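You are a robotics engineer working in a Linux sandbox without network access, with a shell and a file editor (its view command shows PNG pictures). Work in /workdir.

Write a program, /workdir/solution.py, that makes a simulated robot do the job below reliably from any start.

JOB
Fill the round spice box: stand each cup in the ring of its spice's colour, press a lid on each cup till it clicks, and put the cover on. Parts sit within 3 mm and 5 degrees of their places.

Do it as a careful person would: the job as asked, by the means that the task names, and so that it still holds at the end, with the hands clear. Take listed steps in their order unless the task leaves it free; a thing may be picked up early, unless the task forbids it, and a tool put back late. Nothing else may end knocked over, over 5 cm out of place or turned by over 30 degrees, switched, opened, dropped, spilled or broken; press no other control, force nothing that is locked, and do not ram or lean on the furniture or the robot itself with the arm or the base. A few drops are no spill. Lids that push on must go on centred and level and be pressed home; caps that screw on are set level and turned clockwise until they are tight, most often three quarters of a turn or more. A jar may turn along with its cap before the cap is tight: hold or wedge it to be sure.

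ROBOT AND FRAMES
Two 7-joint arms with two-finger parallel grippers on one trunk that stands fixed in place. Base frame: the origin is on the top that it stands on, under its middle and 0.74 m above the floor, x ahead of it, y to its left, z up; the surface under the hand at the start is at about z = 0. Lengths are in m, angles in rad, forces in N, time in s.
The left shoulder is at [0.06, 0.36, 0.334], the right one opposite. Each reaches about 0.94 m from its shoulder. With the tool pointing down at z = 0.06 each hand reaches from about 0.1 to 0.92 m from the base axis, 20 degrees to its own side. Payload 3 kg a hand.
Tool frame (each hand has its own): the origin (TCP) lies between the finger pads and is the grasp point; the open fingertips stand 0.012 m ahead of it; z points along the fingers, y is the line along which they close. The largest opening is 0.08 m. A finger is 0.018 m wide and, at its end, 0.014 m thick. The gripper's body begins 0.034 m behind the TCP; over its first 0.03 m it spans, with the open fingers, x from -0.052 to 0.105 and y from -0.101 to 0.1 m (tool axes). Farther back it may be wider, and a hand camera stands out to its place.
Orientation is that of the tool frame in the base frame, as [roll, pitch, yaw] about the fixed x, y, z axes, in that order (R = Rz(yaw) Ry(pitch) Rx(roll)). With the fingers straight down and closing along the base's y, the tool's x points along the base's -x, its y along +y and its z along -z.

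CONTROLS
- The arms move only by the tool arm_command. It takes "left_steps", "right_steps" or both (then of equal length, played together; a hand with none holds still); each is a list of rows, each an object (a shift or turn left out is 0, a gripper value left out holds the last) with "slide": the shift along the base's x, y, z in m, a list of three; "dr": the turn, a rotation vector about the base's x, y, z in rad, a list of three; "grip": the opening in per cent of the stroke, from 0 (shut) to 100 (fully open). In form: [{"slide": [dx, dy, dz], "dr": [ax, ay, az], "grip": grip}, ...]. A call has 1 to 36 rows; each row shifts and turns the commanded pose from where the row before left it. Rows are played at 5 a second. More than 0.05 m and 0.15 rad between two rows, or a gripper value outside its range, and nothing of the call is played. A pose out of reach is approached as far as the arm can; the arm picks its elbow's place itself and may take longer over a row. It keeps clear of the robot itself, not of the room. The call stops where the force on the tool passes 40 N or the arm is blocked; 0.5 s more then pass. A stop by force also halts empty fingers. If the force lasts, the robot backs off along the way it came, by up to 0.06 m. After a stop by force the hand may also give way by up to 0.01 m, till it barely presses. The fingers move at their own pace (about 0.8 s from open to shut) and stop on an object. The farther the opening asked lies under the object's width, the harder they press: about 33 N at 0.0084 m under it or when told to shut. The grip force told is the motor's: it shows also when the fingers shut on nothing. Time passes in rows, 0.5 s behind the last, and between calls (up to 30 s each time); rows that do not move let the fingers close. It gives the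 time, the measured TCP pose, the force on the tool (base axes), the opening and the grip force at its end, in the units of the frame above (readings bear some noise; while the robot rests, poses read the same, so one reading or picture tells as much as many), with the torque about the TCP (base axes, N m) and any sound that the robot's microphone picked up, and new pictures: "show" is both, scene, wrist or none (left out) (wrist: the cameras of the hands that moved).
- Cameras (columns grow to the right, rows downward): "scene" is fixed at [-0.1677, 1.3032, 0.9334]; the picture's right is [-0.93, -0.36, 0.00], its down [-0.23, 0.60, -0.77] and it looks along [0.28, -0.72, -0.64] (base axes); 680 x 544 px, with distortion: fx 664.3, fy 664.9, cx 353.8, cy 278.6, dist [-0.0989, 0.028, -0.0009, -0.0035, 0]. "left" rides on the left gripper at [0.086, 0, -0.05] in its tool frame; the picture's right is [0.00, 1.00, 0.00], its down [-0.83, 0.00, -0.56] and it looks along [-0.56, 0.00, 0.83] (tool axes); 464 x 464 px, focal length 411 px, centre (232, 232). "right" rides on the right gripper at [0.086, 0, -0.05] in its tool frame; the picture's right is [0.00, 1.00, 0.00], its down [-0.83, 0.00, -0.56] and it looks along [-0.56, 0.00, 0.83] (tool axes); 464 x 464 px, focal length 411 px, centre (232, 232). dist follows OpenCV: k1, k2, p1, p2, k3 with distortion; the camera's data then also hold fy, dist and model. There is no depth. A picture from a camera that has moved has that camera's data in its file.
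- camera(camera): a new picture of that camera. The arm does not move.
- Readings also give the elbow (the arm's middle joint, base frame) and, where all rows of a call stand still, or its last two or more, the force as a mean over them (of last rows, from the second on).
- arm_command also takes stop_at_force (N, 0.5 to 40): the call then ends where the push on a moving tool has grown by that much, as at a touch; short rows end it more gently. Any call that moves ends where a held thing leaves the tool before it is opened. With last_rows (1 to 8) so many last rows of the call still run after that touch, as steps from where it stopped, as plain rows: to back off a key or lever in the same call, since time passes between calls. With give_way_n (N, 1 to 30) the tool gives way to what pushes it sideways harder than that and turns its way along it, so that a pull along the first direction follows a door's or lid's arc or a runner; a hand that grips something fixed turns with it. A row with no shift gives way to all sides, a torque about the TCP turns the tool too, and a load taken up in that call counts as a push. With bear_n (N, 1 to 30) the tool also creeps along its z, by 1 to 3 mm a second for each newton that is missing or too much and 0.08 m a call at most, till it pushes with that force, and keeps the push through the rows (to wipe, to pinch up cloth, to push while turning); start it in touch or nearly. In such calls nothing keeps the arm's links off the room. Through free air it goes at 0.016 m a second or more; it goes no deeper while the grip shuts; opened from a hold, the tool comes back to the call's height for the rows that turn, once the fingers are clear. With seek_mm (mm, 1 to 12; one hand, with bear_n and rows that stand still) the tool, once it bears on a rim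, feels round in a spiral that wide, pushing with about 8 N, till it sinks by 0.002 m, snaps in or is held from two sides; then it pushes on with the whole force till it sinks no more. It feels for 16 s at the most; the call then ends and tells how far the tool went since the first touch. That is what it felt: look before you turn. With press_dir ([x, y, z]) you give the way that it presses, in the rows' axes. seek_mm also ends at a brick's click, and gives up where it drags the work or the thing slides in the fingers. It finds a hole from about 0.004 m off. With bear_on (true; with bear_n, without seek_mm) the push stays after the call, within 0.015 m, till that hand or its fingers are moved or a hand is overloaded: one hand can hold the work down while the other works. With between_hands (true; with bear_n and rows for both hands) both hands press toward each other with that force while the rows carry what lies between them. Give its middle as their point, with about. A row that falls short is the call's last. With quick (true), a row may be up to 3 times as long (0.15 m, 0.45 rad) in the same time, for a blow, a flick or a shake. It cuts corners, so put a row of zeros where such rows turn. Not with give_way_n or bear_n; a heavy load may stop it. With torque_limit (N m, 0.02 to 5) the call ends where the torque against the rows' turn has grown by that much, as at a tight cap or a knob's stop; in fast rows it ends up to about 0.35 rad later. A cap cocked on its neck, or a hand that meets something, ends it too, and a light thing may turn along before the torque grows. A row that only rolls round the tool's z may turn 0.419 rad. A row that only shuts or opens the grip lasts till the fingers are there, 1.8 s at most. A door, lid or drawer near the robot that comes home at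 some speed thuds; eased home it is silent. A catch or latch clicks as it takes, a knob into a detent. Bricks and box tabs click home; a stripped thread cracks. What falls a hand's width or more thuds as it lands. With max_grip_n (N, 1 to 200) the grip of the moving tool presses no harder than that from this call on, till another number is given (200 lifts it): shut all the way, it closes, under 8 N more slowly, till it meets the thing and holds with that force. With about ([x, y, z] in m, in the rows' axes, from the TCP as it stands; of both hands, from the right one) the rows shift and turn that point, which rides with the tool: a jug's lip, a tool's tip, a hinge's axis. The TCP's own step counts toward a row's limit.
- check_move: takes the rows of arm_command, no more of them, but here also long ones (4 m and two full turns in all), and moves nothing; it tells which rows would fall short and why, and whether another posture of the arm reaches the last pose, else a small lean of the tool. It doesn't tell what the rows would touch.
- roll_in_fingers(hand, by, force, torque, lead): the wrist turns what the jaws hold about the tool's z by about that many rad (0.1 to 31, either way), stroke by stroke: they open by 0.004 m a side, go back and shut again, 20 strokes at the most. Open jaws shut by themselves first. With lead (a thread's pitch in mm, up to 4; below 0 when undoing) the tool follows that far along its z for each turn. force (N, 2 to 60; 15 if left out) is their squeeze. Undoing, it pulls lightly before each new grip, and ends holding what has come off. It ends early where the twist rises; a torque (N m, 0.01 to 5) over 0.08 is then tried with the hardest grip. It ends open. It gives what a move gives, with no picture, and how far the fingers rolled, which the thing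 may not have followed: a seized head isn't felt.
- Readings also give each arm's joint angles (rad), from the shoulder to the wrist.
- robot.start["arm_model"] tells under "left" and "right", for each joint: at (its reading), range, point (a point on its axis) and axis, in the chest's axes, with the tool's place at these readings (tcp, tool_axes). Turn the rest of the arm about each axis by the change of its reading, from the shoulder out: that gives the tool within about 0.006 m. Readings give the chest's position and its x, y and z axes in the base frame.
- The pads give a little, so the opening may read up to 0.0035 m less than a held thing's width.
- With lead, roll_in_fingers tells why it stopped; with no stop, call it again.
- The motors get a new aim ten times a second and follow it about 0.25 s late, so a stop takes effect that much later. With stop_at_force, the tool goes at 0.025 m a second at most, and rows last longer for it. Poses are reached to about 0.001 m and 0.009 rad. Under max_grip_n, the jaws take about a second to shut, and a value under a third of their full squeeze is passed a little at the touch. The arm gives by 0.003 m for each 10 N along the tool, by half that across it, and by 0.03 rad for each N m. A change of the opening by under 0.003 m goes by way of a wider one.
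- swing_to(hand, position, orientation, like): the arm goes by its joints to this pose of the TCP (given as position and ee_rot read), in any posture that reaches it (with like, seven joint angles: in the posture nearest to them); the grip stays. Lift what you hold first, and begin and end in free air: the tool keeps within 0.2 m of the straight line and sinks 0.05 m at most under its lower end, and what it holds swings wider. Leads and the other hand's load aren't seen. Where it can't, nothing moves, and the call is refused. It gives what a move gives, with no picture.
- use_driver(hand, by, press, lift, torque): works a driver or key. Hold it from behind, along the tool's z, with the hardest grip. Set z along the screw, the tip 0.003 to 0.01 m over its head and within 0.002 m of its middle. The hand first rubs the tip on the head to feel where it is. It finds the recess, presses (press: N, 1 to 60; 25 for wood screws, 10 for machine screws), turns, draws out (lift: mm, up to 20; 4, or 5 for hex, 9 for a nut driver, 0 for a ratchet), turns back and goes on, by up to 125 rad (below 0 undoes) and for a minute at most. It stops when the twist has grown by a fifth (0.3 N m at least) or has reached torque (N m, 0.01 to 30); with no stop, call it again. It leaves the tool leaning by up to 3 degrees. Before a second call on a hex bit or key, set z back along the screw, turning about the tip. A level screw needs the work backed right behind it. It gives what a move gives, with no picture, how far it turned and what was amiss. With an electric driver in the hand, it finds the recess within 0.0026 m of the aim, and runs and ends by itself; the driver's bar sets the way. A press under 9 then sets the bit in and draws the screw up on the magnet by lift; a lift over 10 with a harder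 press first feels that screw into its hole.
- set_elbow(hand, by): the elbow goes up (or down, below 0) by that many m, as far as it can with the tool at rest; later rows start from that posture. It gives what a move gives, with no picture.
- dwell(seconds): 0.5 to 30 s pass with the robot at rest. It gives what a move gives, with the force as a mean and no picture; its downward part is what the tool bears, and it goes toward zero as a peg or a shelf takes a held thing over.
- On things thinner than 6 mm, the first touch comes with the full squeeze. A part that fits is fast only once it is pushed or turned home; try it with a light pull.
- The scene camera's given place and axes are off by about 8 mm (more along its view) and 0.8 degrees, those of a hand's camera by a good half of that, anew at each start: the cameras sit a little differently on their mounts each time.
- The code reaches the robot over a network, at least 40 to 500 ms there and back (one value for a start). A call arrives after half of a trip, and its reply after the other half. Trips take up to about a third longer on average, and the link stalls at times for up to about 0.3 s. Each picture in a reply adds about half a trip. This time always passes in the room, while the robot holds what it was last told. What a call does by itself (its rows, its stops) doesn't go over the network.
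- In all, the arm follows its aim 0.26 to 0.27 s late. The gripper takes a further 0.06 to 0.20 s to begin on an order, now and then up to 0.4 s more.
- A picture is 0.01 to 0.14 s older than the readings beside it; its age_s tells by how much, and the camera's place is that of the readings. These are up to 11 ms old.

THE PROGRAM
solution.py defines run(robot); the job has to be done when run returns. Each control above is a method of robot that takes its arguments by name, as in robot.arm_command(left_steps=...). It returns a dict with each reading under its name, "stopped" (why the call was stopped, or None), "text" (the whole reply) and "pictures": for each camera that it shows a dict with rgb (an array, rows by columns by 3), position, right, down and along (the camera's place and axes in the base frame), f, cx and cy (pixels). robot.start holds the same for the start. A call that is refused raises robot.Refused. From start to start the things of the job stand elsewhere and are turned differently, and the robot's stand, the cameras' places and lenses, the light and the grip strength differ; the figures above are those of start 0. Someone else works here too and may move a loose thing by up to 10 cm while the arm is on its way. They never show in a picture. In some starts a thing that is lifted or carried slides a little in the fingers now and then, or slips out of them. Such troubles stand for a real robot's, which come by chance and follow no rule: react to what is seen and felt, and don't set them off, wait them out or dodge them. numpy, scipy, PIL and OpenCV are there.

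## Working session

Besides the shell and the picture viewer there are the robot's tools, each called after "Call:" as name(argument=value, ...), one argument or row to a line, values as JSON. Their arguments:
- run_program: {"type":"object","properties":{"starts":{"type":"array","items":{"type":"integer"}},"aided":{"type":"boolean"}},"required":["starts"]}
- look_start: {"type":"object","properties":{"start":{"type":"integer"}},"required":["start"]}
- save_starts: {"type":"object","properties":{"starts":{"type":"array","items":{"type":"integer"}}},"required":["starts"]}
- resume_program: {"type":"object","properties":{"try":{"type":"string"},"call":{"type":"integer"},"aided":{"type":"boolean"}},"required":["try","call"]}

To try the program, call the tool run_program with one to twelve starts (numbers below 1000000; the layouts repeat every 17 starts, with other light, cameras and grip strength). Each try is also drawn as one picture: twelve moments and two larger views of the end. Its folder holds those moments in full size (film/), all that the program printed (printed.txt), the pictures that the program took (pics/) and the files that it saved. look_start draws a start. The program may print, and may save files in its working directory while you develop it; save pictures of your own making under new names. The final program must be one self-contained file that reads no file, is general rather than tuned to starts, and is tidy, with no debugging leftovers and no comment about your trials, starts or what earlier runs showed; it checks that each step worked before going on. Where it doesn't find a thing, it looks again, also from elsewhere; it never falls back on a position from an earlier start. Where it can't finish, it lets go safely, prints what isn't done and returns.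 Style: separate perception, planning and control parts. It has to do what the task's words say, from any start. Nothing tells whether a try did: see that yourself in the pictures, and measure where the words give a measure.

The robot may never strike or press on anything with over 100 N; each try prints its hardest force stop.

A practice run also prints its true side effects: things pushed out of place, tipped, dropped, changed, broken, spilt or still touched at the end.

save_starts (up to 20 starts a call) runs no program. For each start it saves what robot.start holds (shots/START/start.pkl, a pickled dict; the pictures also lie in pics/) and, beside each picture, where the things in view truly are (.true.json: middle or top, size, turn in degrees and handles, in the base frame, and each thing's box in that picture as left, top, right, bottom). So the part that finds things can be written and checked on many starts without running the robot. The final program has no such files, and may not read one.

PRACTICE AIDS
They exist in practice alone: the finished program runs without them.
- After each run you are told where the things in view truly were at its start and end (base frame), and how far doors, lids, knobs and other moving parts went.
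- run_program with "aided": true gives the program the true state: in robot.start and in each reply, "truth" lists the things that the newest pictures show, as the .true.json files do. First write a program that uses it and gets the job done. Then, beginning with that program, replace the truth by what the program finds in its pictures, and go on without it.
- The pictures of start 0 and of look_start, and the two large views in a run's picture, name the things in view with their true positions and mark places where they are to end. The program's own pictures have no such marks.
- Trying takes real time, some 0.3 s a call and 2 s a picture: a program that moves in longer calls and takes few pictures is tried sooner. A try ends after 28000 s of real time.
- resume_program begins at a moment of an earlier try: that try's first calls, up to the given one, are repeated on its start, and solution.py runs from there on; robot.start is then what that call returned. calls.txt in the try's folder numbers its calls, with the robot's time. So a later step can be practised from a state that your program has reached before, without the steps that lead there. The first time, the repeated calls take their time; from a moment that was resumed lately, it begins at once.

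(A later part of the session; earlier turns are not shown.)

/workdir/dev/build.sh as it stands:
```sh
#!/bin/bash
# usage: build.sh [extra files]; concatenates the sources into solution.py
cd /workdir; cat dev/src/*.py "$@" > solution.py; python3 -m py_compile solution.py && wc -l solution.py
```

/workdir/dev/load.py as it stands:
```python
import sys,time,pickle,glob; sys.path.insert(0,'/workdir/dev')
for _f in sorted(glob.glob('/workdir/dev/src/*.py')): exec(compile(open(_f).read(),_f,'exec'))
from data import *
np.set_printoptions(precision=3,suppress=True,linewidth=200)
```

```bash
cd /workdir; cat dev/src/b_see.py dev/src/c_find.py
```

```text
# ======================================================================================
# Perception
# ======================================================================================

class View:
    """A wrist picture with the corrected place of its camera. Colours are kept as logarithms."""

    def __init__(self, hand, picture, tool, opening, correction):
        self.hand, self.picture, self.tool, self.opening = hand, picture, tool, opening
        self.colour = np.log(picture["rgb"].astype(np.float32) + 8)
        self.correct(correction)
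        inner = opening / 2 - (0.0003 if correction.any() else 0.008)
        finger = np.array([(x, y, z) for x in (-0.0105, 0.0105) for z, outer in ((0.0135, 0.019), (-0.025, 0.07))
                           for y in (inner, opening / 2 + outer)])
        for side in (1, -1):
            self.blank(finger * [1, side, 1], 0 if correction.any() else 25)

    def blank(self, points, margin):
        """Blank out what lies behind a body with these corners in the tool frame."""
        hull = cv2.convexHull(self.project(self.tool[0] + points @ self.tool[1].T).round().astype(np.int32))
        cv2.fillConvexPoly(self.colour, hull - [0, margin], (np.nan,) * 3)
        cv2.fillConvexPoly(self.colour, hull + [0, margin], (np.nan,) * 3)

    def past(self, grip):
        """The same picture with the held part blanked out; of the cover only the knob hides anything."""
        view = View(self.hand, self.picture, self.tool, self.opening, self.correction)
        shape = SHAPES[grip.kind]
        rim = (shape.grip_width / 2 + 0.002) * heading(np.arange(24) * np.pi / 12)
        points = np.vstack([rim + (0.028 if grip.kind == "cover" else 0) * UP, rim + shape.height * UP])
        view.blank(grip.foot + points @ tool_rotation(0, grip.lean), 2)
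        return view

    def correct(self, correction):
        """Apply a shift and a turn, both in the camera's own axes, to its given place."""
        axes = np.column_stack([self.picture[key] for key in ("right", "down", "along")])
        self.correction = correction
        self.position = self.picture["position"] + axes @ correction[:3]
        self.axes = axes @ Rotation.from_rotvec(correction[3:]).as_matrix()

    def project(self, points):
        local = (points - self.position) @ self.axes
        centre = np.array([self.picture["cx"], self.picture["cy"]]) - 0.5
        return centre + self.picture["f"] * local[..., :2] / np.maximum(local[..., 2:], 1e-3)

    def sample(self, points):
        """The colours at a table of points; NaN where the picture doesn't show them."""
        pixels = self.project(points).clip(-9, 9999).astype(np.float32)
        return cv2.remap(self.colour, pixels, None, cv2.INTER_LINEAR, borderValue=(np.nan,) * 3)

    @cached_property
    def edges(self):
        """At each pixel the direction across an edge, as a doubled angle, up to 1 long for a strong one."""
        smooth = cv2.GaussianBlur(self.colour, (3, 3), 0.6)
        slope = np.nan_to_num(cv2.Scharr(smooth, -1, 1, 0) + 1j * cv2.Scharr(smooth, -1, 0, 1)) / 32
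        power = (np.abs(slope) ** 2).sum(2)
        doubled = (slope ** 2).sum(2) / (0.5 * power + 1.2 * cv2.GaussianBlur(power, (7, 7), 1.5) + 0.03 ** 2)
        return np.dstack([doubled.real, doubled.imag]).astype(np.float32)

    def pixel_size(self, point):
        return np.linalg.norm(point - self.position) / self.picture["f"]

    def aim(self, height=0.0):
        """Where the line of sight meets this height."""
        return self.position + self.axes[:, 2] * (height - self.position[2]) / self.axes[2, 2]

    def shows(self, points):
        return ~np.isnan(self.sample(points[None])[0, :, 0])

    def median_colour(self, centre, inner, outer):
        """Of a level disc or annulus; NaN if less than half of it shows."""
        points = centre + np.linspace(inner, outer, 8)[:, None, None] * heading(np.arange(40) * np.pi / 20)
        colours = self.sample(points).reshape(-1, 3)
        colours = colours[~np.isnan(colours[:, 0])]
        return np.median(colours, 0) if len(colours) > 160 else np.full(3, np.nan)


def level_grid(centre, half, step):
    line = np.arange(-round(half / step), round(half / step) + 1) * step
    x, y = np.meshgrid(line, line)
    return centre + np.stack([x, y, np.zeros_like(x)], -1)


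class Plan:
    """A picture redrawn as seen from straight above, true to scale at one height."""

    def __init__(self, view, centre, half, step):
        self.step, self.points = step, level_grid(centre, half, step)
        blur = 0.7 * max(1.0, view.pixel_size(centre) / step)
        colour = cv2.GaussianBlur(view.sample(self.points), (7, 7), blur)
        slope = (cv2.Sobel(colour, -1, 1, 0) + 1j * cv2.Sobel(colour, -1, 0, 1)) * blur / 8
        self.known = (~np.isnan(slope[..., 0])).astype(np.float32)
        self.slope = np.nan_to_num(slope)

    def along_circle(self, values, radius, order):
        """At each point, the mean round it of the values' part that points away from it."""
        reach = int(radius / self.step) + 2
        y, x = np.mgrid[-reach:reach + 1, -reach:reach + 1]
        band = np.clip(1.2 - np.abs(np.hypot(x, y) - radius / self.step), 0, 1)
        kernel = band / band.sum() * np.exp(1j * order * np.arctan2(y, x))
        return sum(cv2.filter2D(np.float32(part(values)), -1, np.float32(part(kernel)), borderType=cv2.BORDER_CONSTANT)
                   for part in (np.real, np.imag))

    def roundness(self, radius):
        """How much of a circle round each point lies on an edge of any colour (up to 1)."""
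        doubled = (self.slope ** 2).sum(2) / ((np.abs(self.slope) ** 2).sum(2) + 0.03 ** 2)
        return self.along_circle(doubled, radius, 2)

    def brightening(self, radius):
        """How much of a circle round each point has brighter steel just outside (-1 to 1)."""
        blue = self.slope[..., 2]
        return self.along_circle(blue / np.hypot(np.abs(blue), 0.02), radius, 1)

    def peaks(self, score, least, apart):
        size = 2 * int(apart / self.step) + 1
        top = (score >= cv2.dilate(score, np.ones((size, size), np.uint8))) & (score > least)
        return sorted(zip(score[top].tolist(), self.points[top]), key=lambda peak: -peak[0])


# Log red/green, log blue/green and log green of each spice, against those of the bare table.
SPICE_TINTS = {"salt": (-0.18, 0.24, 0.79), "turmeric": (0.12, -0.91, 0.40), "chilli": (0.77, 0.13, -0.44),
               "cardamom": (-0.33, -0.33, 0.16), "pepper": (-0.14, 0.26, -0.71),
               "coriander": (-0.03, -0.08, 0.28), "cinnamon": (0.25, 0.0, -0.28)}
TINT_TABLE = np.array([SPICE_TINTS[spice] for spice in SPICES])
TINT_WEIGHT = np.array([1.0, 0.8, 0.3])


def tint(colour):
    return np.stack([colour[..., 0] - colour[..., 1], colour[..., 2] - colour[..., 1], colour[..., 1]], -1)


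def table_tint(view, foot):
    """The tint of the wood round a spot; None if the spot isn't on the table."""
    points = foot + np.linspace(0.034, 0.06, 8)[:, None, None] * heading(np.arange(40) * np.pi / 20)
    tints = tint(view.sample(points)).reshape(-1, 3)
    wood = (np.abs(tints[:, 0] - 0.22) < 0.12) & (np.abs(tints[:, 1] + 0.38) < 0.2)
    seen = ~np.isnan(tints[:, 0])
    return np.median(tints[wood], 0) if wood.mean() > max(0.2, 0.5 * seen.mean()) else None


def spice_in(view, foot):
    """The spice in a cup that stands on the table; None if the colour is that of none."""
    table = table_tint(view, foot)
    if table is None:
        return None
    colour = tint(view.median_colour(foot + 0.038 * UP, 0.003, 0.014)) - table
    misfit = np.linalg.norm((TINT_TABLE - colour) * TINT_WEIGHT, axis=1) / (1 + np.abs(TINT_TABLE[:, :2]).sum(1))
    return SPICES[misfit.argmin()] if misfit.min() < 0.09 else None


def looks_like_lid(view, foot):
    """A band of steel round a window through which the table shows."""
    table, top = table_tint(view, foot), foot + SHAPES["lid"].height * UP
    if table is None:
        return False
    band, window = (tint(view.median_colour(top, *radii)) - table for radii in ((0.0195, 0.023), (0.003, 0.015)))
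    return band[0] < -0.06 and band[1] > 0.08 and band[2] > -0.4 and window[0] < 0.02 and window[1] > 0


def lid_score(plan):
    return 0.6 * plan.brightening(0.0178) - 0.4 * plan.brightening(0.0248)


def find_parts(view, centre, half):
    """The cups, lids and cover that a picture shows round a spot of the table."""
    def plan(height):
        return Plan(view, np.r_[centre[:2], height], half, 0.0012)

    def is_free(foot):
        return all(np.linalg.norm(foot - part.foot) > SHAPES[part.kind].radius + 0.012 for part in found)

    found, level = [], np.array([1, 1, 0])
    top, knob = plan(0.028), plan(SHAPES["cover"].height)
    score = 0.4 * top.brightening(0.091) + 0.3 * top.roundness(0.107) + 0.3 * knob.roundness(0.0145)
    for score, point in top.peaks(score, 0.42, 0.05):
        rim, middle = view.median_colour(point, 0.095, 0.102), view.median_colour(point * level + 0.055 * UP, 0, 0.009)
        if middle[1] < rim[1] - 0.4:
            found.append(Part("cover", point * level, trust=score))
    top = plan(SHAPES["lid"].height)
    for score, point in top.peaks(lid_score(top), 0.58, 0.02):
        if is_free(point * level) and looks_like_lid(view, point * level):
            found.append(Part("lid", point * level, trust=score))
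    top = plan(SHAPES["cup"].height)
    for score, point in top.peaks(top.roundness(0.0215), 0.42, 0.012):
        spice = is_free(point * level) and spice_in(view, point * level)
        if spice:
            found.append(Part("cup", point * level, spice, score))
    return found


def ring_tints(view, box):
    """The tint of the label or the spice in each ring, against their mean."""
    tints = np.array([tint(view.median_colour(box.ring(i) + (0.042 if i in box.filled else 0.0055) * UP, 0.002, 0.012))
                      for i in range(7)])
    return tints, ~np.isnan(tints[:, 0])


def colour_misfit(tints, spices):
    """How badly these tints suit these spices, whatever the light."""
    difference = (tints - TINT_TABLE[[SPICES.index(spice) for spice in spices]]) * TINT_WEIGHT
    return np.linalg.norm(difference - np.median(difference, 0), axis=1).mean()


def find_box(view, box, centre, half):
    """The rough place of the box with its present contents, and a score; None if it doesn't show."""
    maps = {}
    for state, height in (("empty", 0.0165), ("cup", 0.044), ("lid", 0.049)):
        if any(box.state(i) == state for i in range(7)):
            plan = Plan(view, np.r_[centre[:2], height], half, 0.0012)
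            maps[state] = (lid_score(plan) if state == "lid" else plan.roundness(0.0218) if state == "cup"
                           else (plan.roundness(0.0247) + plan.roundness(0.0279)) / 2)
    yaws = np.radians(np.arange(0, 360, 1.5))
    spots = np.einsum("yij,kj->yki", turn(2, yaws), RING_SPOTS)
    guesses = [(point - spots[:, i]) * [1, 1, 0] for state in maps for _, point in plan.peaks(maps[state], 0.4, 0.02)[:12]
               for i in range(7) if box.state(i) == state]
    if not guesses:
        return None
    guesses = np.array(guesses)
    cells = (guesses[:, :, None] + spots - plan.points[0, 0]) / plan.step
    scores = sum(ndimage.map_coordinates(cv2.dilate(maps[box.state(i)], np.ones((2, 2), np.uint8)),
                                         [cells[..., i, 1], cells[..., i, 0]], order=1).clip(0.2) - 0.2 for i in range(7))
    best = None
    for flat in np.argsort(-scores, axis=None)[:150]:
        guess, yaw = np.unravel_index(flat, scores.shape)
        if scores[guess, yaw] < max(1.1, scores.max() - 0.6):
            break
        found = replace(box, centre=guesses[guess, yaw], yaw=yaws[yaw])
        tints, seen = ring_tints(view, found)
        if seen.sum() >= (3 if box.spices else 7):
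            if not box.spices:
                cost = np.linalg.norm(((tints - tints.mean(0))[:, None] - TINT_TABLE + TINT_TABLE.mean(0)) * TINT_WEIGHT, axis=2)
                found.spices = tuple(SPICES[i] for i in linear_sum_assignment(cost)[1])
            misfit = colour_misfit(tints[seen], np.array(found.spices)[seen])
            if misfit < 0.22 and (best is None or scores[guess, yaw] - 8 * misfit > best[0]):
                best = scores[guess, yaw] - 8 * misfit, found
    return best


MAP_CELL = 0.01
MAP_CORNER = np.array([-0.3, -1.1, 0.0])
MAP_SHAPE = (130, 230, 45)
CLUTTER_HEIGHT, TALL_HEIGHT, TALL_FROM, NEXT_TABLE_HEIGHT = 0.15, 0.28, 0.63, 0.03


def map_points(split=1):
    cells = (np.indices((MAP_SHAPE[0] * split, MAP_SHAPE[1] * split, 1))[..., 0].transpose(1, 2, 0)
             - (split - 1) / 2 * np.array([1, 1, 0]))
    return MAP_CORNER + cells * MAP_CELL / split


def clutter_heights(views, known):
    """A height for each cell of the map, from where the pictures show neither wood nor a known cylinder."""
    points = map_points(2)
    wood, other, shown = np.zeros((3,) + points.shape[:2])
    middle = (np.abs(points[..., 0] - 0.25) < 0.22) & (np.abs(points[..., 1]) < 0.36)
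    tints = [tint(cv2.GaussianBlur(view.sample(points), (3, 3), 0.6))[..., :2] for view in views]
    for view, tints_here in zip(views, tints):
        usual = np.nanmedian(np.vstack([t[middle] for v, t in zip(views, tints) if v.hand == view.hand]), 0)
        alike = (np.abs(tints_here - usual) < (0.05, 0.1)).all(2)
        off = tints_here - (np.median(tints_here[alike], 0) if alike.sum() > 500 else usual)
        is_wood = (np.abs(off[..., 0] + 0.004) < 0.045) & (np.abs(off[..., 1] + 0.045) < 0.115)
        hidden = np.zeros_like(is_wood)
        for x, y, radius, top in known:
            for z in np.linspace(0, min(top, 0.3), 5):
                passing = view.position + (points - view.position) * (1 - z / view.position[2])
                hidden |= np.hypot(passing[..., 0] - x, passing[..., 1] - y) < radius + 0.014
        shown += ~np.isnan(off[..., 0])
        wood += is_wood
        other += ~is_wood & ~hidden & ~np.isnan(off[..., 0])
    bare = ndimage.binary_opening(wood > other, iterations=2)
    labels, _ = ndimage.label(bare)
    table = np.zeros(bare.shape, np.uint8)
    largest = labels == np.bincount(labels[bare]).argmax()
    cv2.fillConvexPoly(table, cv2.convexHull(np.argwhere(largest)[:, ::-1].astype(np.int32)), 1)
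    nearest_seen = ndimage.distance_transform_edt(shown == 0, return_distances=False, return_indices=True)
    taken = ((other > 0) & (other >= wood))[tuple(nearest_seen)] & ndimage.binary_erosion(table, iterations=4)
    taken = ndimage.binary_opening(ndimage.binary_closing(taken, iterations=2), iterations=2)
    depth, beyond = points[..., 0], ndimage.distance_transform_edt(table == 0) * MAP_CELL / 2
    heights = np.where(taken, np.interp(depth, (TALL_FROM - 0.08, TALL_FROM), (CLUTTER_HEIGHT, TALL_HEIGHT)), 0)
    heights[(beyond > 0.04) & (depth > 0.1)] = NEXT_TABLE_HEIGHT
    heights[(beyond > 0.2) & (depth > 0.1)] = CLUTTER_HEIGHT
    heights[depth > TALL_FROM] = TALL_HEIGHT
    return heights.reshape(MAP_SHAPE[0], 2, MAP_SHAPE[1], 2).max((1, 3))
```

```bash
cd /workdir; cat dev/src/d_measure.py
```

```text
# The circular edges of each thing: radius, height over its foot, and the half of the circle
# that shows (1: towards the camera, -1: away from it, 0: both).
EDGES = {
    "ring": ((0.0246, 0.0152, 0), (0.0262, 0.0171, 0), (0.0278, 0.0169, 0), (0.0234, 0.005, -1)),
    "cup": ((0.0207, 0.04, 0), (0.0219, 0.0394, 0), (0.0219, 0.0335, 1), (0.024, 0.0335, 1), (0.024, 0.0026, 1)),
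    "lid": ((0.019, 0.012, 0), (0.0242, 0.012, 0), (0.0253, 0.0111, 1), (0.0253, 0.0005, 1)),
    "cover": ((0.0938, 0.0296, 0), (0.1071, 0.0255, 0), (0.0144, 0.0539, -1), (0.0128, 0.0294, 1), (0.0146, 0.0414, 1)),
    "box": ((BOX_BORE, 0.0348, 0),),
}
FAIR_SCORE, SURE_SCORE = 0.4, 0.52
HOLD_SPREAD = np.array([0.0015, 0.0015, 0.0012, 0.015])  # of x, y, z and lean while a part hasn't slid


def outline_of(kind, foot, axis, eye):
    """Points on the edges of a round thing that an eye sees, from its foot, and the edges' directions there."""
    across = unit(np.cross(axis, eye - foot + 1e-9))
    frame = np.array([across, np.cross(across, axis), axis])
    points, tangents = [], []
    for radius, height, half in EDGES[kind]:
        outward = heading(np.linspace(0, 2 * np.pi, 72 if radius < 0.05 else 200, endpoint=False)) @ frame
        outward = outward[half * (outward @ (eye - foot) - radius) >= 0]
        points.append(radius * outward + height * axis)
        tangents.append(np.cross(axis, outward))
    radius, off_axis = SHAPES["cup"].radius, frame[1] @ (eye - foot)
    if kind == "cup" and off_axis > 2 * radius:
        for side in np.arcsin(radius / off_axis) * np.array([1, -1]) + (0, np.pi):
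            points.append(radius * heading(side) @ frame + np.linspace(0.004, 0.03, 20)[:, None] * axis)
            tangents.append(np.tile(axis, (20, 1)))
    return np.vstack(points), np.vstack(tangents)


def in_plain_sight(points, eye, cylinders):
    """Which points no upright cylinder hides from the eye."""
    clear = np.ones(len(points), bool)
    for x, y, radius, top, *bore in cylinders:
        run = (eye - points)[:, :2] * (np.clip(top - points[:, 2], 0, None) / (eye[2] - points[:, 2]))[:, None]
        start = points[:, :2] - (x, y)
        if bore:
            clear &= np.linalg.norm(start + run, axis=1) < bore[0]
        else:
            share = np.clip(-(start * run).sum(1) / ((run ** 2).sum(1) + 1e-12), 0, 1)
            clear &= (np.linalg.norm(start + share[:, None] * run, axis=1) > radius) | (points[:, 2] > top)
    return clear


def edge_agreement(view, points, tangents, edges=None):
    """For rows of outlines (n, m, 3): how well the picture's edges run along each (up to 1)."""
    pixels = view.project(points)
    along = unit(view.project(points + 1e-4 * tangents) - pixels)
    field = cv2.remap(view.edges if edges is None else edges, np.float32(pixels).clip(-9, 9999), None, cv2.INTER_LINEAR)
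    doubled = np.stack([along[..., 1] ** 2 - along[..., 0] ** 2, -2 * along[..., 0] * along[..., 1]], -1)
    return (field * doubled).sum(2).mean(1)


@dataclass
class Fix:
    """A measured place, how well the edges agree with it, and the share of them that showed."""
    foot: np.ndarray
    score: float
    shown: float


def locate(view, kind, foot, reach, cylinders=()):
    """The exact place of an upright thing that stands within reach of this foot, at its height."""
    points, tangents = outline_of(kind, foot, UP, view.position)
    seen = in_plain_sight(foot + points, view.position, cylinders) & view.shows(foot + points)
    if seen.sum() < 30:
        return Fix(foot, 0.0, 0.0)
    step = view.pixel_size(foot)
    for half, step in ((reach, step), (step, step / 5)):
        feet = level_grid(foot, half, step).reshape(-1, 3)
        scores = edge_agreement(view, feet[:, None] + points[seen], tangents[seen])
        foot = feet[scores.argmax()]
    return Fix(foot, scores.max(), seen.mean())


def fit_hold(view, grip, reach, seed):
    """The grip within a reach (x, y, z, lean) of this one whose outline suits the picture best, and a score."""
    (position, rotation), height = view.tool, SHAPES[grip.kind].height
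    top, found = grip.foot + height * grip.axis, grip

    def misfit(offsets, edges, points, tangents):
        tilt = turn(1, grip.lean + offsets[3] - found.lean) @ rotation.T
        outlines = position + (top + offsets[:3].T[:, None]) @ rotation.T + points @ tilt
        doubt = 0.035 * np.tanh((offsets.T / HOLD_SPREAD) ** 2).sum(1)
        return doubt - edge_agreement(view, outlines, tangents @ tilt, edges)

    swarm = np.random.default_rng(seed).normal(0, 0.4, (300, 4)).clip(-1, 1) * reach
    for edges in (view.edges + cv2.GaussianBlur(view.edges, (0, 0), 3), view.edges):
        points, tangents = outline_of(grip.kind, found.foot, found.axis, (view.position - position) @ rotation)
        seen = view.shows(position + (found.foot + points) @ rotation.T)
        if seen.sum() < 30:
            return grip, 0.0
        fit = differential_evolution(misfit, np.outer(reach, (-1, 1)), (edges, points[seen] - height * found.axis, tangents[seen]),
                                     "rand1bin", maxiter=40, init=swarm, tol=0, mutation=(0.3, 0.7), recombination=0.9,
                                     seed=seed, polish=False, vectorized=True, updating="deferred")
        swarm = fit.population[np.argsort(fit.population_energies)[:80]]
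        found = replace(grip, lean=grip.lean + fit.x[3])
        found = replace(found, foot=top + fit.x[:3] - height * found.axis)
    return found, -fit.fun


def locate_held(view, grip):
    """How a part really sits between the fingers, and a score. The search widens until it is found."""
    best = grip, 0.0
    for seed, width in enumerate((0.002, 0.006, 0.012, 0.006, 0.012, 0.012)):
        best = max(best, fit_hold(view, grip, np.array([width, 0.002, width, 25 * width]), seed), key=lambda fit: fit[1])
        if best[1] > SURE_SCORE:
            break
    return best


def update_parts(scene, view, half):
    """Bring the parts on the table up to date with what a picture shows so far round its middle."""
    sighted = [part for part in find_parts(view, view.aim(), half)
               if np.linalg.norm(part.foot - scene.box.centre) > BOX_RADIUS + SHAPES[part.kind].radius - 0.015]
    for part in list(scene.parts):
        same = [other for other in sighted if (other.kind, other.spice) == (part.kind, part.spice)
                and np.linalg.norm(other.foot - part.foot) < 0.025]
        fix = locate(view, part.kind, same[0].foot if same else part.foot, 0.006, scene.cylinders(but=part))
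        if same:
            sighted.remove(same[0])
            part.foot, part.trust = fix.foot, part.trust + same[0].trust
        elif fix.shown > 0.85 and fix.score < FAIR_SCORE and np.abs(part.foot - view.aim()).max() < half:
            scene.parts.remove(part)
    scene.parts += sighted


def locate_rings(view, box, reach):
    """A fix of what is uppermost in each ring: the ring itself, a cup or a lid."""
    fixes = []
    for i in range(7):
        kind, foot = ("ring", box.ring(i)) if box.state(i) == "empty" else (box.state(i), box.seat(box.state(i), i))
        fixes.append(locate(view, kind, foot, reach, box.cylinders(but=i)))
    return fixes


def fitted_box(box, fixes):
    """The box laid over the fixes of its rings; None unless three of them agree with it."""
    weights = np.array([fix.shown ** 2 * (fix.score > FAIR_SCORE) * (1.0 if box.state(i) == "empty" else 0.3)
                        for i, fix in enumerate(fixes)])
    if (weights > 0.02).sum() < 3:
        return None
    feet = np.array([fix.foot[:2] for fix in fixes])

    def misses(pose):
        return pose[:2] + RING_SPOTS[:, :2] @ turn(2, pose[2])[:2, :2].T - feet

    pose = least_squares(lambda pose: (misses(pose) * np.sqrt(weights)[:, None]).ravel(), [*box.centre[:2], box.yaw],
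                         loss="soft_l1", f_scale=0.0002).x
    if ((np.linalg.norm(misses(pose), axis=1) < 0.002) & (weights > 0.02)).sum() < 3:
        return None
    return replace(box, centre=np.r_[pose[:2], 0], yaw=pose[2])


def confirm_box(view, box):
    """The box shifted to where a close picture shows it; None if it isn't about there."""
    fixes = locate_rings(view, box, 0.004) + [locate(view, "box", box.centre, 0.004, box.cylinders()[1:])]
    places = [box.ring(i) for i in range(7)] + [box.centre]
    weights = np.array([fix.shown if fix.shown > 0.25 else 0 for fix in fixes])
    good = weights * [fix.score > FAIR_SCORE for fix in fixes]
    if good.sum() < max(0.5, 0.7 * weights.sum()):
        return None
    shift = np.average([fix.foot - place for fix, place in zip(fixes, places)], 0, good)
    return fitted_box(box, fixes[:7]) or replace(box, centre=box.centre + shift * [1, 1, 0])


def locate_box(view, box):
    """The box at or near its last place; None if the picture doesn't show it."""
    found = confirm_box(view, box)
    rough = None if found else find_box(view, box, view.aim(), 0.22)
    return confirm_box(view, rough[1]) if rough else found


def calibrate(views, box):
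    """The corrections of the cameras' places that make their pictures of the empty box agree.

    Gives them with the box as they show it; None if no corrections do that.
    """
    values = np.r_[np.zeros(12), box.centre[:2], box.yaw]

    def apply(values):
        for view in views:
            view.correct(values[:12].reshape(2, 6)[HANDS.index(view.hand)])
        return replace(box, centre=np.r_[values[12:14], 0], yaw=values[14])

    def misses(values, sightings):
        trial = apply(values)
        return np.concatenate([view.project(trial.ring(i) + RING_HEIGHT * UP) - pixel for view, i, pixel in sightings]
                              + [0.3 * values[:12] / np.tile(np.repeat((0.005, 0.008), 3), 2)])

    for reach in (0.004, 0.002, 0.0015):
        sightings, placed_box = [], apply(values)
        for view in views:
            rough = find_box(view, placed_box, placed_box.centre, 0.125) if reach > 0.003 else (0, placed_box)
            sightings += [(view, i, view.project(fix.foot + RING_HEIGHT * UP))
                          for i, fix in enumerate(locate_rings(view, rough[1], reach) if rough else [])
                          if fix.score > FAIR_SCORE and fix.shown > 0.7]
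        if len(sightings) < 3 * len(views):
            return None
        fit = least_squares(misses, values, loss="soft_l1", f_scale=0.4, x_scale=1e-3, args=(sightings,))
        values = fit.x
    if np.percentile(np.abs(fit.fun[:-12]), 90) > 1.5:
        return None
    return dict(zip(HANDS, values[:12].reshape(2, 6))), apply(values)
```

```bash
cd /workdir; cat dev/src/e_plan.py; cat dev/rp.py dev/sub.py
```

```text
# ======================================================================================
# Planning
# ======================================================================================

LIFT = 0.075          # from a grasp or a seat up to where the hand looks and travels
LOOSE_HEIGHT = 0.055  # nothing that may be moved about is taller
TRAVEL_MARGIN = 0.018
CARRY_TILT = 0.12
LEANS = (0.0, 0.15, -0.15, 0.3, -0.3, 0.45, -0.45, 0.6, -0.55, 0.75, 0.86)
LAST_JOINT_STEPS = np.linspace(JOINT_LOW[6] + 0.06, JOINT_HIGH[6] - 0.06, 45)
ANY_YAW = np.radians(np.arange(0, 360, 7.5))
RELAY_COST = 1.5
# Each arm waits high up on its own side, with the fingers down.
WAITING = np.array([-1.45, -0.55, 0.0, 2.3, 0.0, 1.39, -1.45])


def cylinder_distance(points, cylinders):
    """From each point to the nearest upright cylinder (x, y, radius, top, and a tube's bore); below 0 inside."""
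    least = np.full(points.shape[:-1], np.inf)
    for x, y, radius, top, *bore in cylinders:
        off_axis, over = np.hypot(points[..., 0] - x, points[..., 1] - y), points[..., 2] - top
        out = np.maximum(off_axis - radius, bore[0] - off_axis) if bore else off_axis - radius
        least = np.minimum(least, np.where((out > 0) & (over > 0), np.hypot(out, over), np.maximum(out, over)))
    return least


def placed(points, position, rotation):
    return position[:, None] + points @ rotation.transpose(0, 2, 1)


def standard_grip(hand, kind, lean, short=0.0):
    """The usual hold on a part; leaning fingers may stop short of its middle by so much."""
    fingertip = 0.012 * np.cos(lean) + 0.009 * abs(np.sin(lean))
    grasp = np.array([0.006 * np.sin(lean) + short * np.sign(lean), 0, SHAPES[kind].grip_height + fingertip])
    return Grip(hand, kind, lean, -grasp @ tool_rotation(0, lean))


def open_to_grasp(kind):
    return SHAPES[kind].grip_width + 0.018


def open_to_release(kind):
    return SHAPES[kind].grip_width + 0.0055


def way_up(low, rotation):
    """Three tool positions from a low one up. A leaning hand also backs off, so that its camera sees the spot."""
    back = -0.7 * LIFT * rotation[..., 2] * np.array([1, 1, 0])
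    return [low, low + 0.45 * LIFT * UP + 0.2 * back, low + LIFT * UP + back]


def posture_cost(joints):
    """Low for an arm with its elbow up, well bent and far from its joints' ends."""
    margin = joint_margin(joints)
    return ((8 * np.clip(0.4 - margin, 0, None) ** 2 + 120 * np.clip(0.16 - margin, 0, None) ** 2).sum(-1)
            + 0.12 * (joints[..., [2, 4]] ** 2).sum(-1) + 3 * np.clip(1.0 - joints[..., 3], 0, None) ** 2)


def travel_cost(start, goal):
    return 0.12 * np.linalg.norm(goal - start, axis=-1)


@dataclass
class Stance:
    """A way to bring a grip down on a spot: the arm's joints above it and at it."""
    grip: Grip
    foot: np.ndarray
    yaw: float
    high: np.ndarray
    low: np.ndarray
    cost: float


class Planner:
    """Finds postures and paths that keep clear of the robot, the clutter and the parts."""

    def __init__(self):
        self.random = np.random.default_rng(0)
        self.set_clutter(np.full(MAP_SHAPE[:2], TALL_HEIGHT))

    def set_clutter(self, heights):
        solid = heights[..., None] > np.arange(MAP_SHAPE[2]) * MAP_CELL
        self.clutter = (ndimage.distance_transform_edt(~solid) - ndimage.distance_transform_edt(solid)) * MAP_CELL

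    def fixed_distance(self, points):
        cells = np.moveaxis((points - MAP_CORNER) / MAP_CELL, -1, 0)
        return np.minimum(ndimage.map_coordinates(self.clutter, cells, order=1, mode="nearest"),
                          cylinder_distance(points, STAND))

    def arm_clearance(self, hand, joints, other_arm):
        """The least distance of the arm from itself, the other arm and the room; the hand counts for the first two."""
        spheres = arm_spheres(*link_frames(hand, joints))
        a, b = SELF_PAIRS
        own = np.linalg.norm(spheres[:, a] - spheres[:, b], axis=2) - SPHERE_RADIUS[a] - SPHERE_RADIUS[b]
        others = arm_spheres(*link_frames(OTHER[hand], other_arm))[0]
        apart = cdist(spheres.reshape(-1, 3), others) - SPHERE_RADIUS
        apart = apart.min(1).reshape(len(spheres), -1) - SPHERE_RADIUS - 0.015
        links = (SPHERE_LINK >= 2) & (SPHERE_LINK < 7)
        centres = spheres[:, links]
        room = np.minimum.reduce([self.fixed_distance(centres), centres[..., 2] - LOOSE_HEIGHT, centres[..., 0] + 0.33])
        return np.minimum.reduce([own.min(1), apart.min(1), (room - SPHERE_RADIUS[links]).min(1)])

    def travel_clearance(self, hand, joints, other_arm, grip):
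        """The same with the hand and its load, which must pass over all loose things."""
        outline = hand_outline(FULL_OPENING) if grip is None else np.vstack([hand_outline(0.05), grip.outline()])
        points = placed(outline, *tool_pose(hand, joints))
        room = np.minimum(self.fixed_distance(points), points[..., 2] - LOOSE_HEIGHT)
        return np.minimum(room.min(1), self.arm_clearance(hand, joints, other_arm))

    # ---- where the arm stands to grasp, to set down and to look

    def postures(self, hand, position, rotation, margin):
        """All joint solutions (4, poses, steps, 7) over the last joint's range; NaN where there is none."""
        count, steps = len(position), len(LAST_JOINT_STEPS)
        joints = all_postures(hand, position.repeat(steps, 0), rotation.repeat(steps, 0), np.tile(LAST_JOINT_STEPS, count))
        joints[~(joint_margin(joints).min(2) > margin)] = np.nan
        return joints.reshape(4, count, steps, 7)

    def finger_room(self, way, rotation, cylinders, opening):
        """For each way down, the least gap between the hand and the things round it."""
        middle = way[0].mean(0)
        near = [c for c in cylinders if np.hypot(c[0] - middle[0], c[1] - middle[1]) < c[2] + 0.2]
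        gap = np.inf
        for position in way:
            points = placed(hand_outline(opening), position, rotation)
            distance = np.minimum(self.fixed_distance(points), cylinder_distance(points, near))
            gap = np.minimum(gap, np.where(points[..., 2].min(1) > 0.0005, distance.min(1), -1))
        return gap

    def stances(self, grip, foot, yaws, cylinders, opening, margin):
        """The best stances that bring the grip down on a spot between these cylinders."""
        low, rotation = grip.tool_poses(foot, yaws)
        way = way_up(low, rotation)
        gap = self.finger_room(way, rotation, cylinders, opening)
        fits = np.nonzero(gap > 0.0005)[0]
        if not len(fits):
            return []
        lows, highs = (self.postures(grip.hand, position[fits], rotation[fits], margin) for position in (way[0], way[2]))
        branch, pose, step = np.nonzero(np.abs(lows - highs).max(3) < 0.6)
        lows, highs, pose = lows[branch, pose, step], highs[branch, pose, step], fits[pose]
        cost = (posture_cost(lows) + posture_cost(highs)) / 2 + 0.004 / (gap[pose] + 0.002)
        order = np.argsort(cost)[:500]
        if not len(order):
            return []
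        clear = np.minimum(*(self.arm_clearance(grip.hand, joints[order], WAITING) for joints in (lows, highs)))
        cost[order] += 60 * np.clip(0.02 - clear, 0, None)
        chosen = []
        for i in sorted(order[clear > 0.001], key=cost.__getitem__):
            if len(chosen) < 14 and all(np.abs(highs[i] - stance.high).max() > 0.35 for stance in chosen):
                chosen.append(Stance(grip, foot, yaws[pose[i]], highs[i], lows[i], cost[i]))
        return chosen

    def viewpoints(self, hand, target, distance, slant, yaws, start):
        """Postures, best first, from which the camera looks at a point, by so much off the vertical."""
        rotation = tool_rotation(yaws, CAMERA_LEAN - slant)
        sight = rotation @ np.array([-np.sin(CAMERA_LEAN), 0, np.cos(CAMERA_LEAN)])
        joints = self.postures(hand, target - distance * sight - rotation @ CAMERA_PLACE, rotation, 0.08).reshape(-1, 7)
        joints = joints[~np.isnan(joints[:, 0])]
        joints = joints[np.argsort(posture_cost(joints) + travel_cost(start, joints))[:300]]
        chosen = []
        for posture in joints[self.travel_clearance(hand, joints, WAITING, None) > TRAVEL_MARGIN] if len(joints) else []:
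            if all(np.abs(posture - earlier).max() > 0.5 for earlier in chosen):
                chosen.append(posture)
        return chosen[:4]

    def table_stances(self, grip, foot, scene, part=None, yaws=ANY_YAW):
        """For taking this part from the table, or for setting one down on it."""
        cylinders = scene.cylinders(but=part) + (part.cylinders()[:-1] if part else [])
        return self.stances(grip, foot, yaws, cylinders, open_to_grasp(grip.kind), 0.03)

    def seat_stances(self, grip, scene, ring, yaws=None):
        """For a cup or a lid in this ring, or for the cover on the box."""
        if abs(grip.lean) > 0.5:
            return []
        box = scene.box
        stances = self.stances(grip, box.seat(grip.kind, ring), box.yaw + ANY_YAW if yaws is None else yaws,
                               scene.part_cylinders() + box.cylinders(but=ring), open_to_release(grip.kind), 0.06)
        return [replace(stance, cost=stance.cost + posture_cost(stance.low) + 6 * grip.lean ** 2) for stance in stances]

    def transfers(self, part, scene, ring, joints):
        """Ways to move a part, best first: a stance to take it, and one on which it can then be brought down.

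        That is over its seat if the same grip serves there; else over a spot where it can be taken anew.
        """
        seats = {(hand, lean): self.seat_stances(standard_grip(hand, part.kind, lean), scene, ring)
                 for hand in HANDS for lean in LEANS}
        least, finisher = min(((stances[0].cost, hand) for (hand, _), stances in seats.items() if stances), default=(0, None))
        options = []
        for lean, short in [(lean, 0) for lean in LEANS] + [(lean, 0.004) for lean in LEANS[-3:]]:
            penalty = (1.5 if lean > 0 else 4) * lean ** 2 + 200 * short
            if finisher is None or (len(options) > 8 and sorted(cost for cost, *_ in options)[8] < least + penalty):
                continue
            for hand in HANDS:
                for take in self.table_stances(standard_grip(hand, part.kind, lean, short), part.foot, scene, part):
                    direct = min((seat.cost + travel_cost(take.high, seat.high) for seat in seats[hand, lean]), default=np.inf)
                    cost = take.cost + penalty + travel_cost(joints[hand], take.high) + travel_cost(joints[OTHER[hand]], WAITING)
                    options += [(cost + direct, take, True)] if direct < np.inf else []
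                    options.append((cost + least + RELAY_COST, take, False))
        rest = replace(scene, parts=[other for other in scene.parts if other is not part])
        for _, take, direct in sorted(options, key=lambda option: option[0])[:24]:
            grip = take.grip
            puts = self.to_seat(grip, rest, ring, take.high) if direct else self.to_table(grip, scene, take.high, finisher)
            put = next(puts, None)
            if put:
                yield take, put

    def reachable(self, stances, start):
        """Of the best few stances, those to which the load can be carried upright."""
        for stance in sorted(stances, key=lambda stance: stance.cost + travel_cost(start, stance.high))[:3]:
            if self.route(stance.grip.hand, start, stance.high, WAITING, stance.grip, 40):
                yield stance

    def to_seat(self, grip, scene, ring, start):
        yield from self.reachable(self.seat_stances(grip, scene, ring), start)

    def to_table(self, grip, scene, start, next_hand):
        for spot in self.free_spots(grip.kind, scene, tool_pose(grip.hand, start)[0][0], {grip.hand, next_hand}):
            yield from self.reachable(self.table_stances(grip, spot, scene), start)

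    def free_spots(self, kind, scene, near, hands):
        """Spots of bare table that are handy for these hands, best first."""
        spots = map_points()[::2, ::2].reshape(-1, 3)
        spots = spots[(np.abs(spots[:, 0] - 0.33) < 0.24) & (np.abs(spots[:, 1] - scene.box.centre[1]) < 0.4)]
        room = np.minimum(cylinder_distance(spots, scene.cylinders()), self.fixed_distance(spots + 0.1 * UP) - 0.02)
        room = np.minimum(room, self.fixed_distance(spots + 0.01 * UP)) - SHAPES[kind].radius
        cost = 0.5 * np.linalg.norm(spots - near, axis=1) + 15 * np.clip(0.06 - room, 0, None)
        for hand in hands:
            reach = np.linalg.norm((spots - SHOULDER * MIRROR[hand])[:, :2], axis=1)
            cost += 8 * np.clip(np.abs(reach - 0.53) - 0.14, 0, None)
        chosen = []
        for i in np.argsort(cost):
            if len(chosen) < 3 and room[i] > 0.02 and all(np.linalg.norm(spots[i] - spot) > 0.06 for spot in chosen):
                chosen.append(spots[i])
        return chosen

    # ---- how it gets there

    def route(self, hand, start, goal, other_arm, grip=None, tries=150):
        """Postures between which the arm can swing by its joints, a load kept upright; None if none are found."""
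        return Route(self, hand, start, goal, other_arm, grip).search(tries)


class Route:
    """A search for one path: straight if it can be, else by two trees that grow together."""

    def __init__(self, planner, hand, start, goal, other_arm, grip):
        self.planner, self.hand, self.other_arm, self.grip = planner, hand, other_arm, grip
        self.ends = np.array([start, goal])
        self.end_clearance = planner.travel_clearance(hand, self.ends, other_arm, grip)
        heights, rotations = tool_pose(hand, self.ends)
        self.floor = heights[:, 2].min() + 0.005
        self.most_tilt = CARRY_TILT + (self.tilt(rotations).max() if grip else 0)

    def tilt(self, rotation):
        return np.arccos(np.clip((rotation @ self.grip.axis)[:, 2], -1, 1))

    def allowed(self, joints):
        """The margin grows from what the two ends have to the full one."""
        away = np.linalg.norm(joints[:, None] - self.ends, axis=2)
        needed = np.minimum((self.end_clearance - 0.002 + 0.02 * away).min(1), TRAVEL_MARGIN)
        good = self.planner.travel_clearance(self.hand, joints, self.other_arm, self.grip) >= needed
        good &= joint_margin(joints).min(1) > min(0.03, joint_margin(self.ends).min() - 1e-6)
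        return good & (self.tilt(tool_pose(self.hand, joints)[1]) <= self.most_tilt) if self.grip else good

    def line(self, a, b, step):
        return np.linspace(a, b, int(np.abs(b - a).max() / step) + 3)

    def levelled(self, joints):
        """The nearest postures with the load upright and the hand no lower than at the ends."""
        for _ in range(8):
            position, rotation, jacobian = tool_jacobian(self.hand, joints)
            error = np.clip(self.floor - position[:, 2:], 0, None)
            if self.grip:
                error = np.c_[error, np.cross(rotation @ self.grip.axis, UP)[:, :2]]
            joints = np.clip(joints + least_step(jacobian[:, 2:2 + error.shape[1]], error), JOINT_LOW + 0.04, JOINT_HIGH - 0.04)
        return joints

    def advance(self, a, b):
        """The postures that can be passed on the levelled way from a to b, and whether they get there."""
        way = self.line(a, b, 0.05)
        way[1:-1] = self.levelled(way[1:-1])
        good = self.allowed(way[1:]) & (np.abs(np.diff(way, axis=0)).max(1) < 0.15)
        return way[1:1 + np.cumprod(good).sum()], good.all()

    def can_swing(self, a, b):
        way = self.line(a, b, 0.03)
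        position = tool_pose(self.hand, way)[0]
        straight = np.linspace(position[0], position[-1], len(way))
        return (np.linalg.norm(position - straight, axis=1).max() < 0.12
                and position[:, 2].min() > position[[0, -1], 2].min() - 0.03 and self.allowed(way).all())

    def shortened(self, way):
        swings, at = [], 0
        while at < len(way) - 1:
            reach = len(way) - 1 - at
            while reach > 1 and not self.can_swing(way[at], way[at + reach]):
                reach = int(reach * 0.75)
            at += reach
            swings.append(way[at])
        return swings

    def search(self, tries):
        start, goal = self.ends
        way, arrived = self.advance(start, goal)
        if arrived:
            return self.shortened([start, *way])
        trees = [[[start]], [[goal]]]  # each a list of ways from its root
        random = self.planner.random
        for attempt in range(tries):
            middle = start + random.uniform(-0.1, 1.1) * (goal - start)
            aim = self.levelled(np.clip(middle + random.normal(0, 0.25 + attempt / 120, (1, 7)), JOINT_LOW, JOINT_HIGH))[0]
            grown = []
            for tree in trees[::1 if attempt % 2 else -1]:
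                branch = min(tree, key=lambda known: np.linalg.norm(known[-1] - aim))
                way, arrived = self.advance(branch[-1], aim)
                if len(way) < 2:
                    break
                tree += [[*branch, *way[:count]] for count in (*range(6, len(way), 6), len(way))]
                grown.append(tree[-1])
                aim = way[-1]
            if len(grown) == 2 and arrived:
                there, back = grown[::1 if attempt % 2 else -1]
                return self.shortened(there + back[-2::-1])
        return None
exec(open('/workdir/dev/load.py').read())
def note(*a): pass
class Run:
    def __init__(s,d):
        d=glob.glob(f'/workdir/runs/{d}*')[0]; D=pickle.load(open(d+'/spy.pkl','rb')); s.pics,s.log=D['pics'],D['log']
    def rgb(s,i): return cv2.imdecode(s.pics[i]['pic']['rgb'],1)
    def view(s,i,corr=None):
        p=s.pics[i]; return View(p['hand'],dict(p['pic'],rgb=s.rgb(i)),p['tool'],p['opening'],p['corr'] if corr is None else corr)
    def scene(s,i):
        p=s.pics[i]; import copy; return Scene(p['box'] and Box(**copy.deepcopy(p['box'])),[Part(**q) for q in p['parts']])
    def load(s,i): return s.pics[i]['load'] and Grip(**s.pics[i]['load'])
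    def truth(s,i,name=''): return [t for t in s.pics[i]['truth'] or [] if name in t['name']]
    def im(s,i,k=1): return cv2.resize(s.rgb(i)[...,::-1],None,fx=k,fy=k,interpolation=cv2.INTER_CUBIC)
def draw(im,v,kind,foot,axis=UP,col=(0,0,255),cyl=()):
    k=im.shape[0]/464; pts,_=outline_of(kind,foot,axis,v.position); pts=foot+pts; pts=pts[in_plain_sight(pts,v.position,cyl)]
    for u in v.project(pts):
        if abs(u).max()<2000: cv2.circle(im,tuple(np.round((u+.5)*k-.5).astype(int).tolist()),1 if k>1.5 else 0,col,-1)
    return im
def sheet(ims,cols,f='/workdir/dev/a.png'):
    ims=list(ims); ims+=[np.zeros_like(ims[0])]*(-len(ims)%cols); cv2.imwrite(f,np.vstack([np.hstack(ims[i:i+cols]) for i in range(0,len(ims),cols)]))
def sub(p,*pairs):
    p='/workdir/dev/src/'+p; s=open(p).read()
    for a,b in pairs:
        if isinstance(a,tuple):
            i=s.index(a[0]); j=s.index(a[1],i) if a[1] else len(s); s=s[:i]+b+s[j:]
        else:
            assert a in s,(p,a); s=s.replace(a,b)
    open(p,'w').write(s)
```

```bash
cd /workdir; dev/build.sh dev/x.py; ls runs | tail -5
```

```text
1549 solution.py
011_start10
012_start2
013_start19
014_start5
015_start2
```

Call:
run_program(
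  starts=[2],
  aided=true,
)

```text
start 2: the program ran to its end; ended at 587 s after 326 calls; force stops 0; side effects: dabba coriander is still touched; picture: runs/016_start2/film.png
truly, at the start (base frame, m): round spice box middle [0.367, -0.062, 0.018], turned -86.0 degrees; salt cup middle [0.377, -0.319, 0.02], turned 112.0 degrees; turmeric cup middle [0.304, -0.473, 0.02], turned -118.0 degrees; chilli cup middle [0.253, -0.227, 0.02], turned -108.0 degrees; cardamom cup middle [0.46, -0.224, 0.02], turned 55.0 degrees; pepper cup middle [0.163, -0.163, 0.02], turned 45.0 degrees; coriander cup middle [0.281, -0.343, 0.02], turned 4.0 degrees; cinnamon cup middle [0.474, -0.432, 0.02], turned 141.0 degrees; box cover middle [0.41, 0.195, 0.028], turned 84.0 degrees; cup lid middle [0.355, -0.229, 0.006], turned 24.0 degrees; cup lid middle [0.074, -0.224, 0.006], turned 38.0 degrees; cup lid middle [0.202, 0.061, 0.006], turned 115.0 degrees; cup lid middle [0.198, -0.022, 0.006], turned -145.0 degrees; cup lid middle [0.47, 0.355, 0.006], turned 178.0 degrees; cup lid middle [0.051, 0.148, 0.006], turned 49.0 degrees; cup lid middle [0.148, 0.264, 0.006], turned 161.0 degrees
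truly, at the end (base frame, m): round spice box middle [0.367, -0.062, 0.018], turned -86.0 degrees; salt cup middle [0.366, -0.061, 0.024], turned 124.0 degrees; turmeric cup middle [0.31, -0.033, 0.024], turned 179.0 degrees; chilli cup middle [0.314, -0.097, 0.024], turned -150.0 degrees; cardamom cup middle [0.371, -0.124, 0.024], turned 0.0 degrees; pepper cup middle [0.423, -0.09, 0.024], turned 109.0 degrees; coriander cup middle [0.426, -0.016, 0.1], turned -38.0 degrees; cinnamon cup middle [0.474, -0.432, 0.02], turned 141.0 degrees; box cover middle [0.41, 0.195, 0.028], turned 84.0 degrees; cup lid middle [0.355, -0.229, 0.006], turned 24.0 degrees; cup lid middle [0.074, -0.224, 0.006], turned 38.0 degrees; cup lid middle [0.202, 0.061, 0.006], turned 115.0 degrees; cup lid middle [0.198, -0.022, 0.006], turned -145.0 degrees; cup lid middle [0.051, 0.148, 0.006], turned 49.0 degrees; cup lid middle [0.148, 0.264, 0.006], turned 161.0 degrees; leaflet middle [0.651, -0.034, 0.133], turned -91.0 degrees
.07  0.  ]
   484.4 #269 p55 entry [-0.41  0.29 16.96]
   487.7 #270 p55 pushed [0.45 0.01 0.96] False [-0.2, -0.4, 0.7] True
   488.8 #272 p56 seated fix(0.4192,-0.0278 s0.38 v0.49) [-0.85 -1.31  0.  ]
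coriander cup: it didn't go home
   495.1 #276 p57 held [ 0.1   0.03 -0.08] -0.003 0.61
   495.1 #276 p57 seat fix(0.4201,-0.0264 s0.62 v0.92) [ 0.26  0.   -4.  ] [-0.1  0.1  0. ]
   500.6 #278 p57 entry [ 0.2   0.04 17.3 ]
   503.9 #279 p57 pushed [ 0.5  -0.26  0.9 ] False [-0.4, -0.1, 0.4] True
   505.0 #281 p58 seated fix(0.4189,-0.0282 s0.34 v0.50) [-1.13 -1.81  0.  ]
coriander cup: it didn't go home
   510.9 #285 p59 held [-0.02 -0.02 -0.23] -0.005 0.61
   510.9 #285 p59 seat fix(0.4201,-0.0264 s0.61 v0.92) [ 0.26  0.   -4.  ] [ 0.06 -0.08  0.  ]
   516.5 #287 p59 entry [ 0.22  0.   17.11]
   520.0 #288 p59 pushed [0.22 0.3  1.41] False [-1.2, -1.3, 0.6] True
   521.1 #290 p60 seated fix(0.4197,-0.0276 s0.33 v0.52) [-0.45 -1.19  0.  ]
coriander cup: it didn't go home
   527.0 #294 p61 held [0.01 0.16 0.09] -0.001 0.62
   527.0 #294 p61 seat fix(0.4201,-0.0265 s0.65 v0.94) [ 0.26  0.   -4.  ] [-0.03 -0.05  0.  ]
   531.7 #295 p61 entry [-0.15  0.24 17.33]
   534.9 #296 p61 pushed [0.75 0.14 1.13] False [-0.3, -0.9, -0.2] True
   536.0 #298 p62 seated fix(0.4192,-0.0276 s0.37 v0.49) [-0.85 -1.08  0.  ]
coriander cup: it didn't go home
   541.9 #302 p63 held [0.03 0.11 0.24] -0.002 0.6
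   541.9 #302 p63 seat fix(0.4201,-0.0262 s0.64 v0.94) [ 0.18  0.   -4.  ] [0.15 0.28 0.  ]
   548.9 #306 p63 entry [ 0.22  0.63 16.28]
   552.1 #307 p63 pushed [ 0.42 -0.37  0.88] False [-1.0, -0.4, 1.3] True
   553.2 #309 p64 seated fix(0.4198,-0.0279 s0.35 v0.50) [-0.34 -1.69  0.  ]
coriander cup: it didn't go home
   559.1 #313 p65 held [ 0.44 -0.28  0.09] -0.002 0.6
   559.1 #313 p65 seat fix(0.4202,-0.0262 s0.63 v0.93) [ 0.18  0.   -4.  ] [ 0.02 -0.    0.  ]
   563.7 #314 p65 entry [ 0.39  0.24 16.7 ]
   567.3 #315 p65 pushed [0.07 0.03 0.6 ] False [-0.6, 0.8, 1.0] True
   568.4 #317 p66 seated fix(0.4189,-0.0279 s0.36 v0.51) [-1.3  -1.69  0.  ]
coriander cup: it didn't go home
   574.3 #321 p67 held [ 0.1   0.17 -0.5 ] -0.009 0.6
   574.3 #321 p67 seat fix(0.4200,-0.0264 s0.64 v0.95) [ 0.26 -0.09 -4.  ] [-0.21 -0.07  0.  ]
   579.0 #322 p67 entry [ 0.08  0.13 16.85]
   582.4 #323 p67 pushed [-0.2  -0.14  0.85] False [-0.5, 0.3, 1.2] True
   583.5 #325 p68 seated fix(0.4180,-0.0281 s0.32 v0.54) [-2.03 -1.69  0.  ]
coriander cup: it didn't go home



 real 790 cpu 104
```

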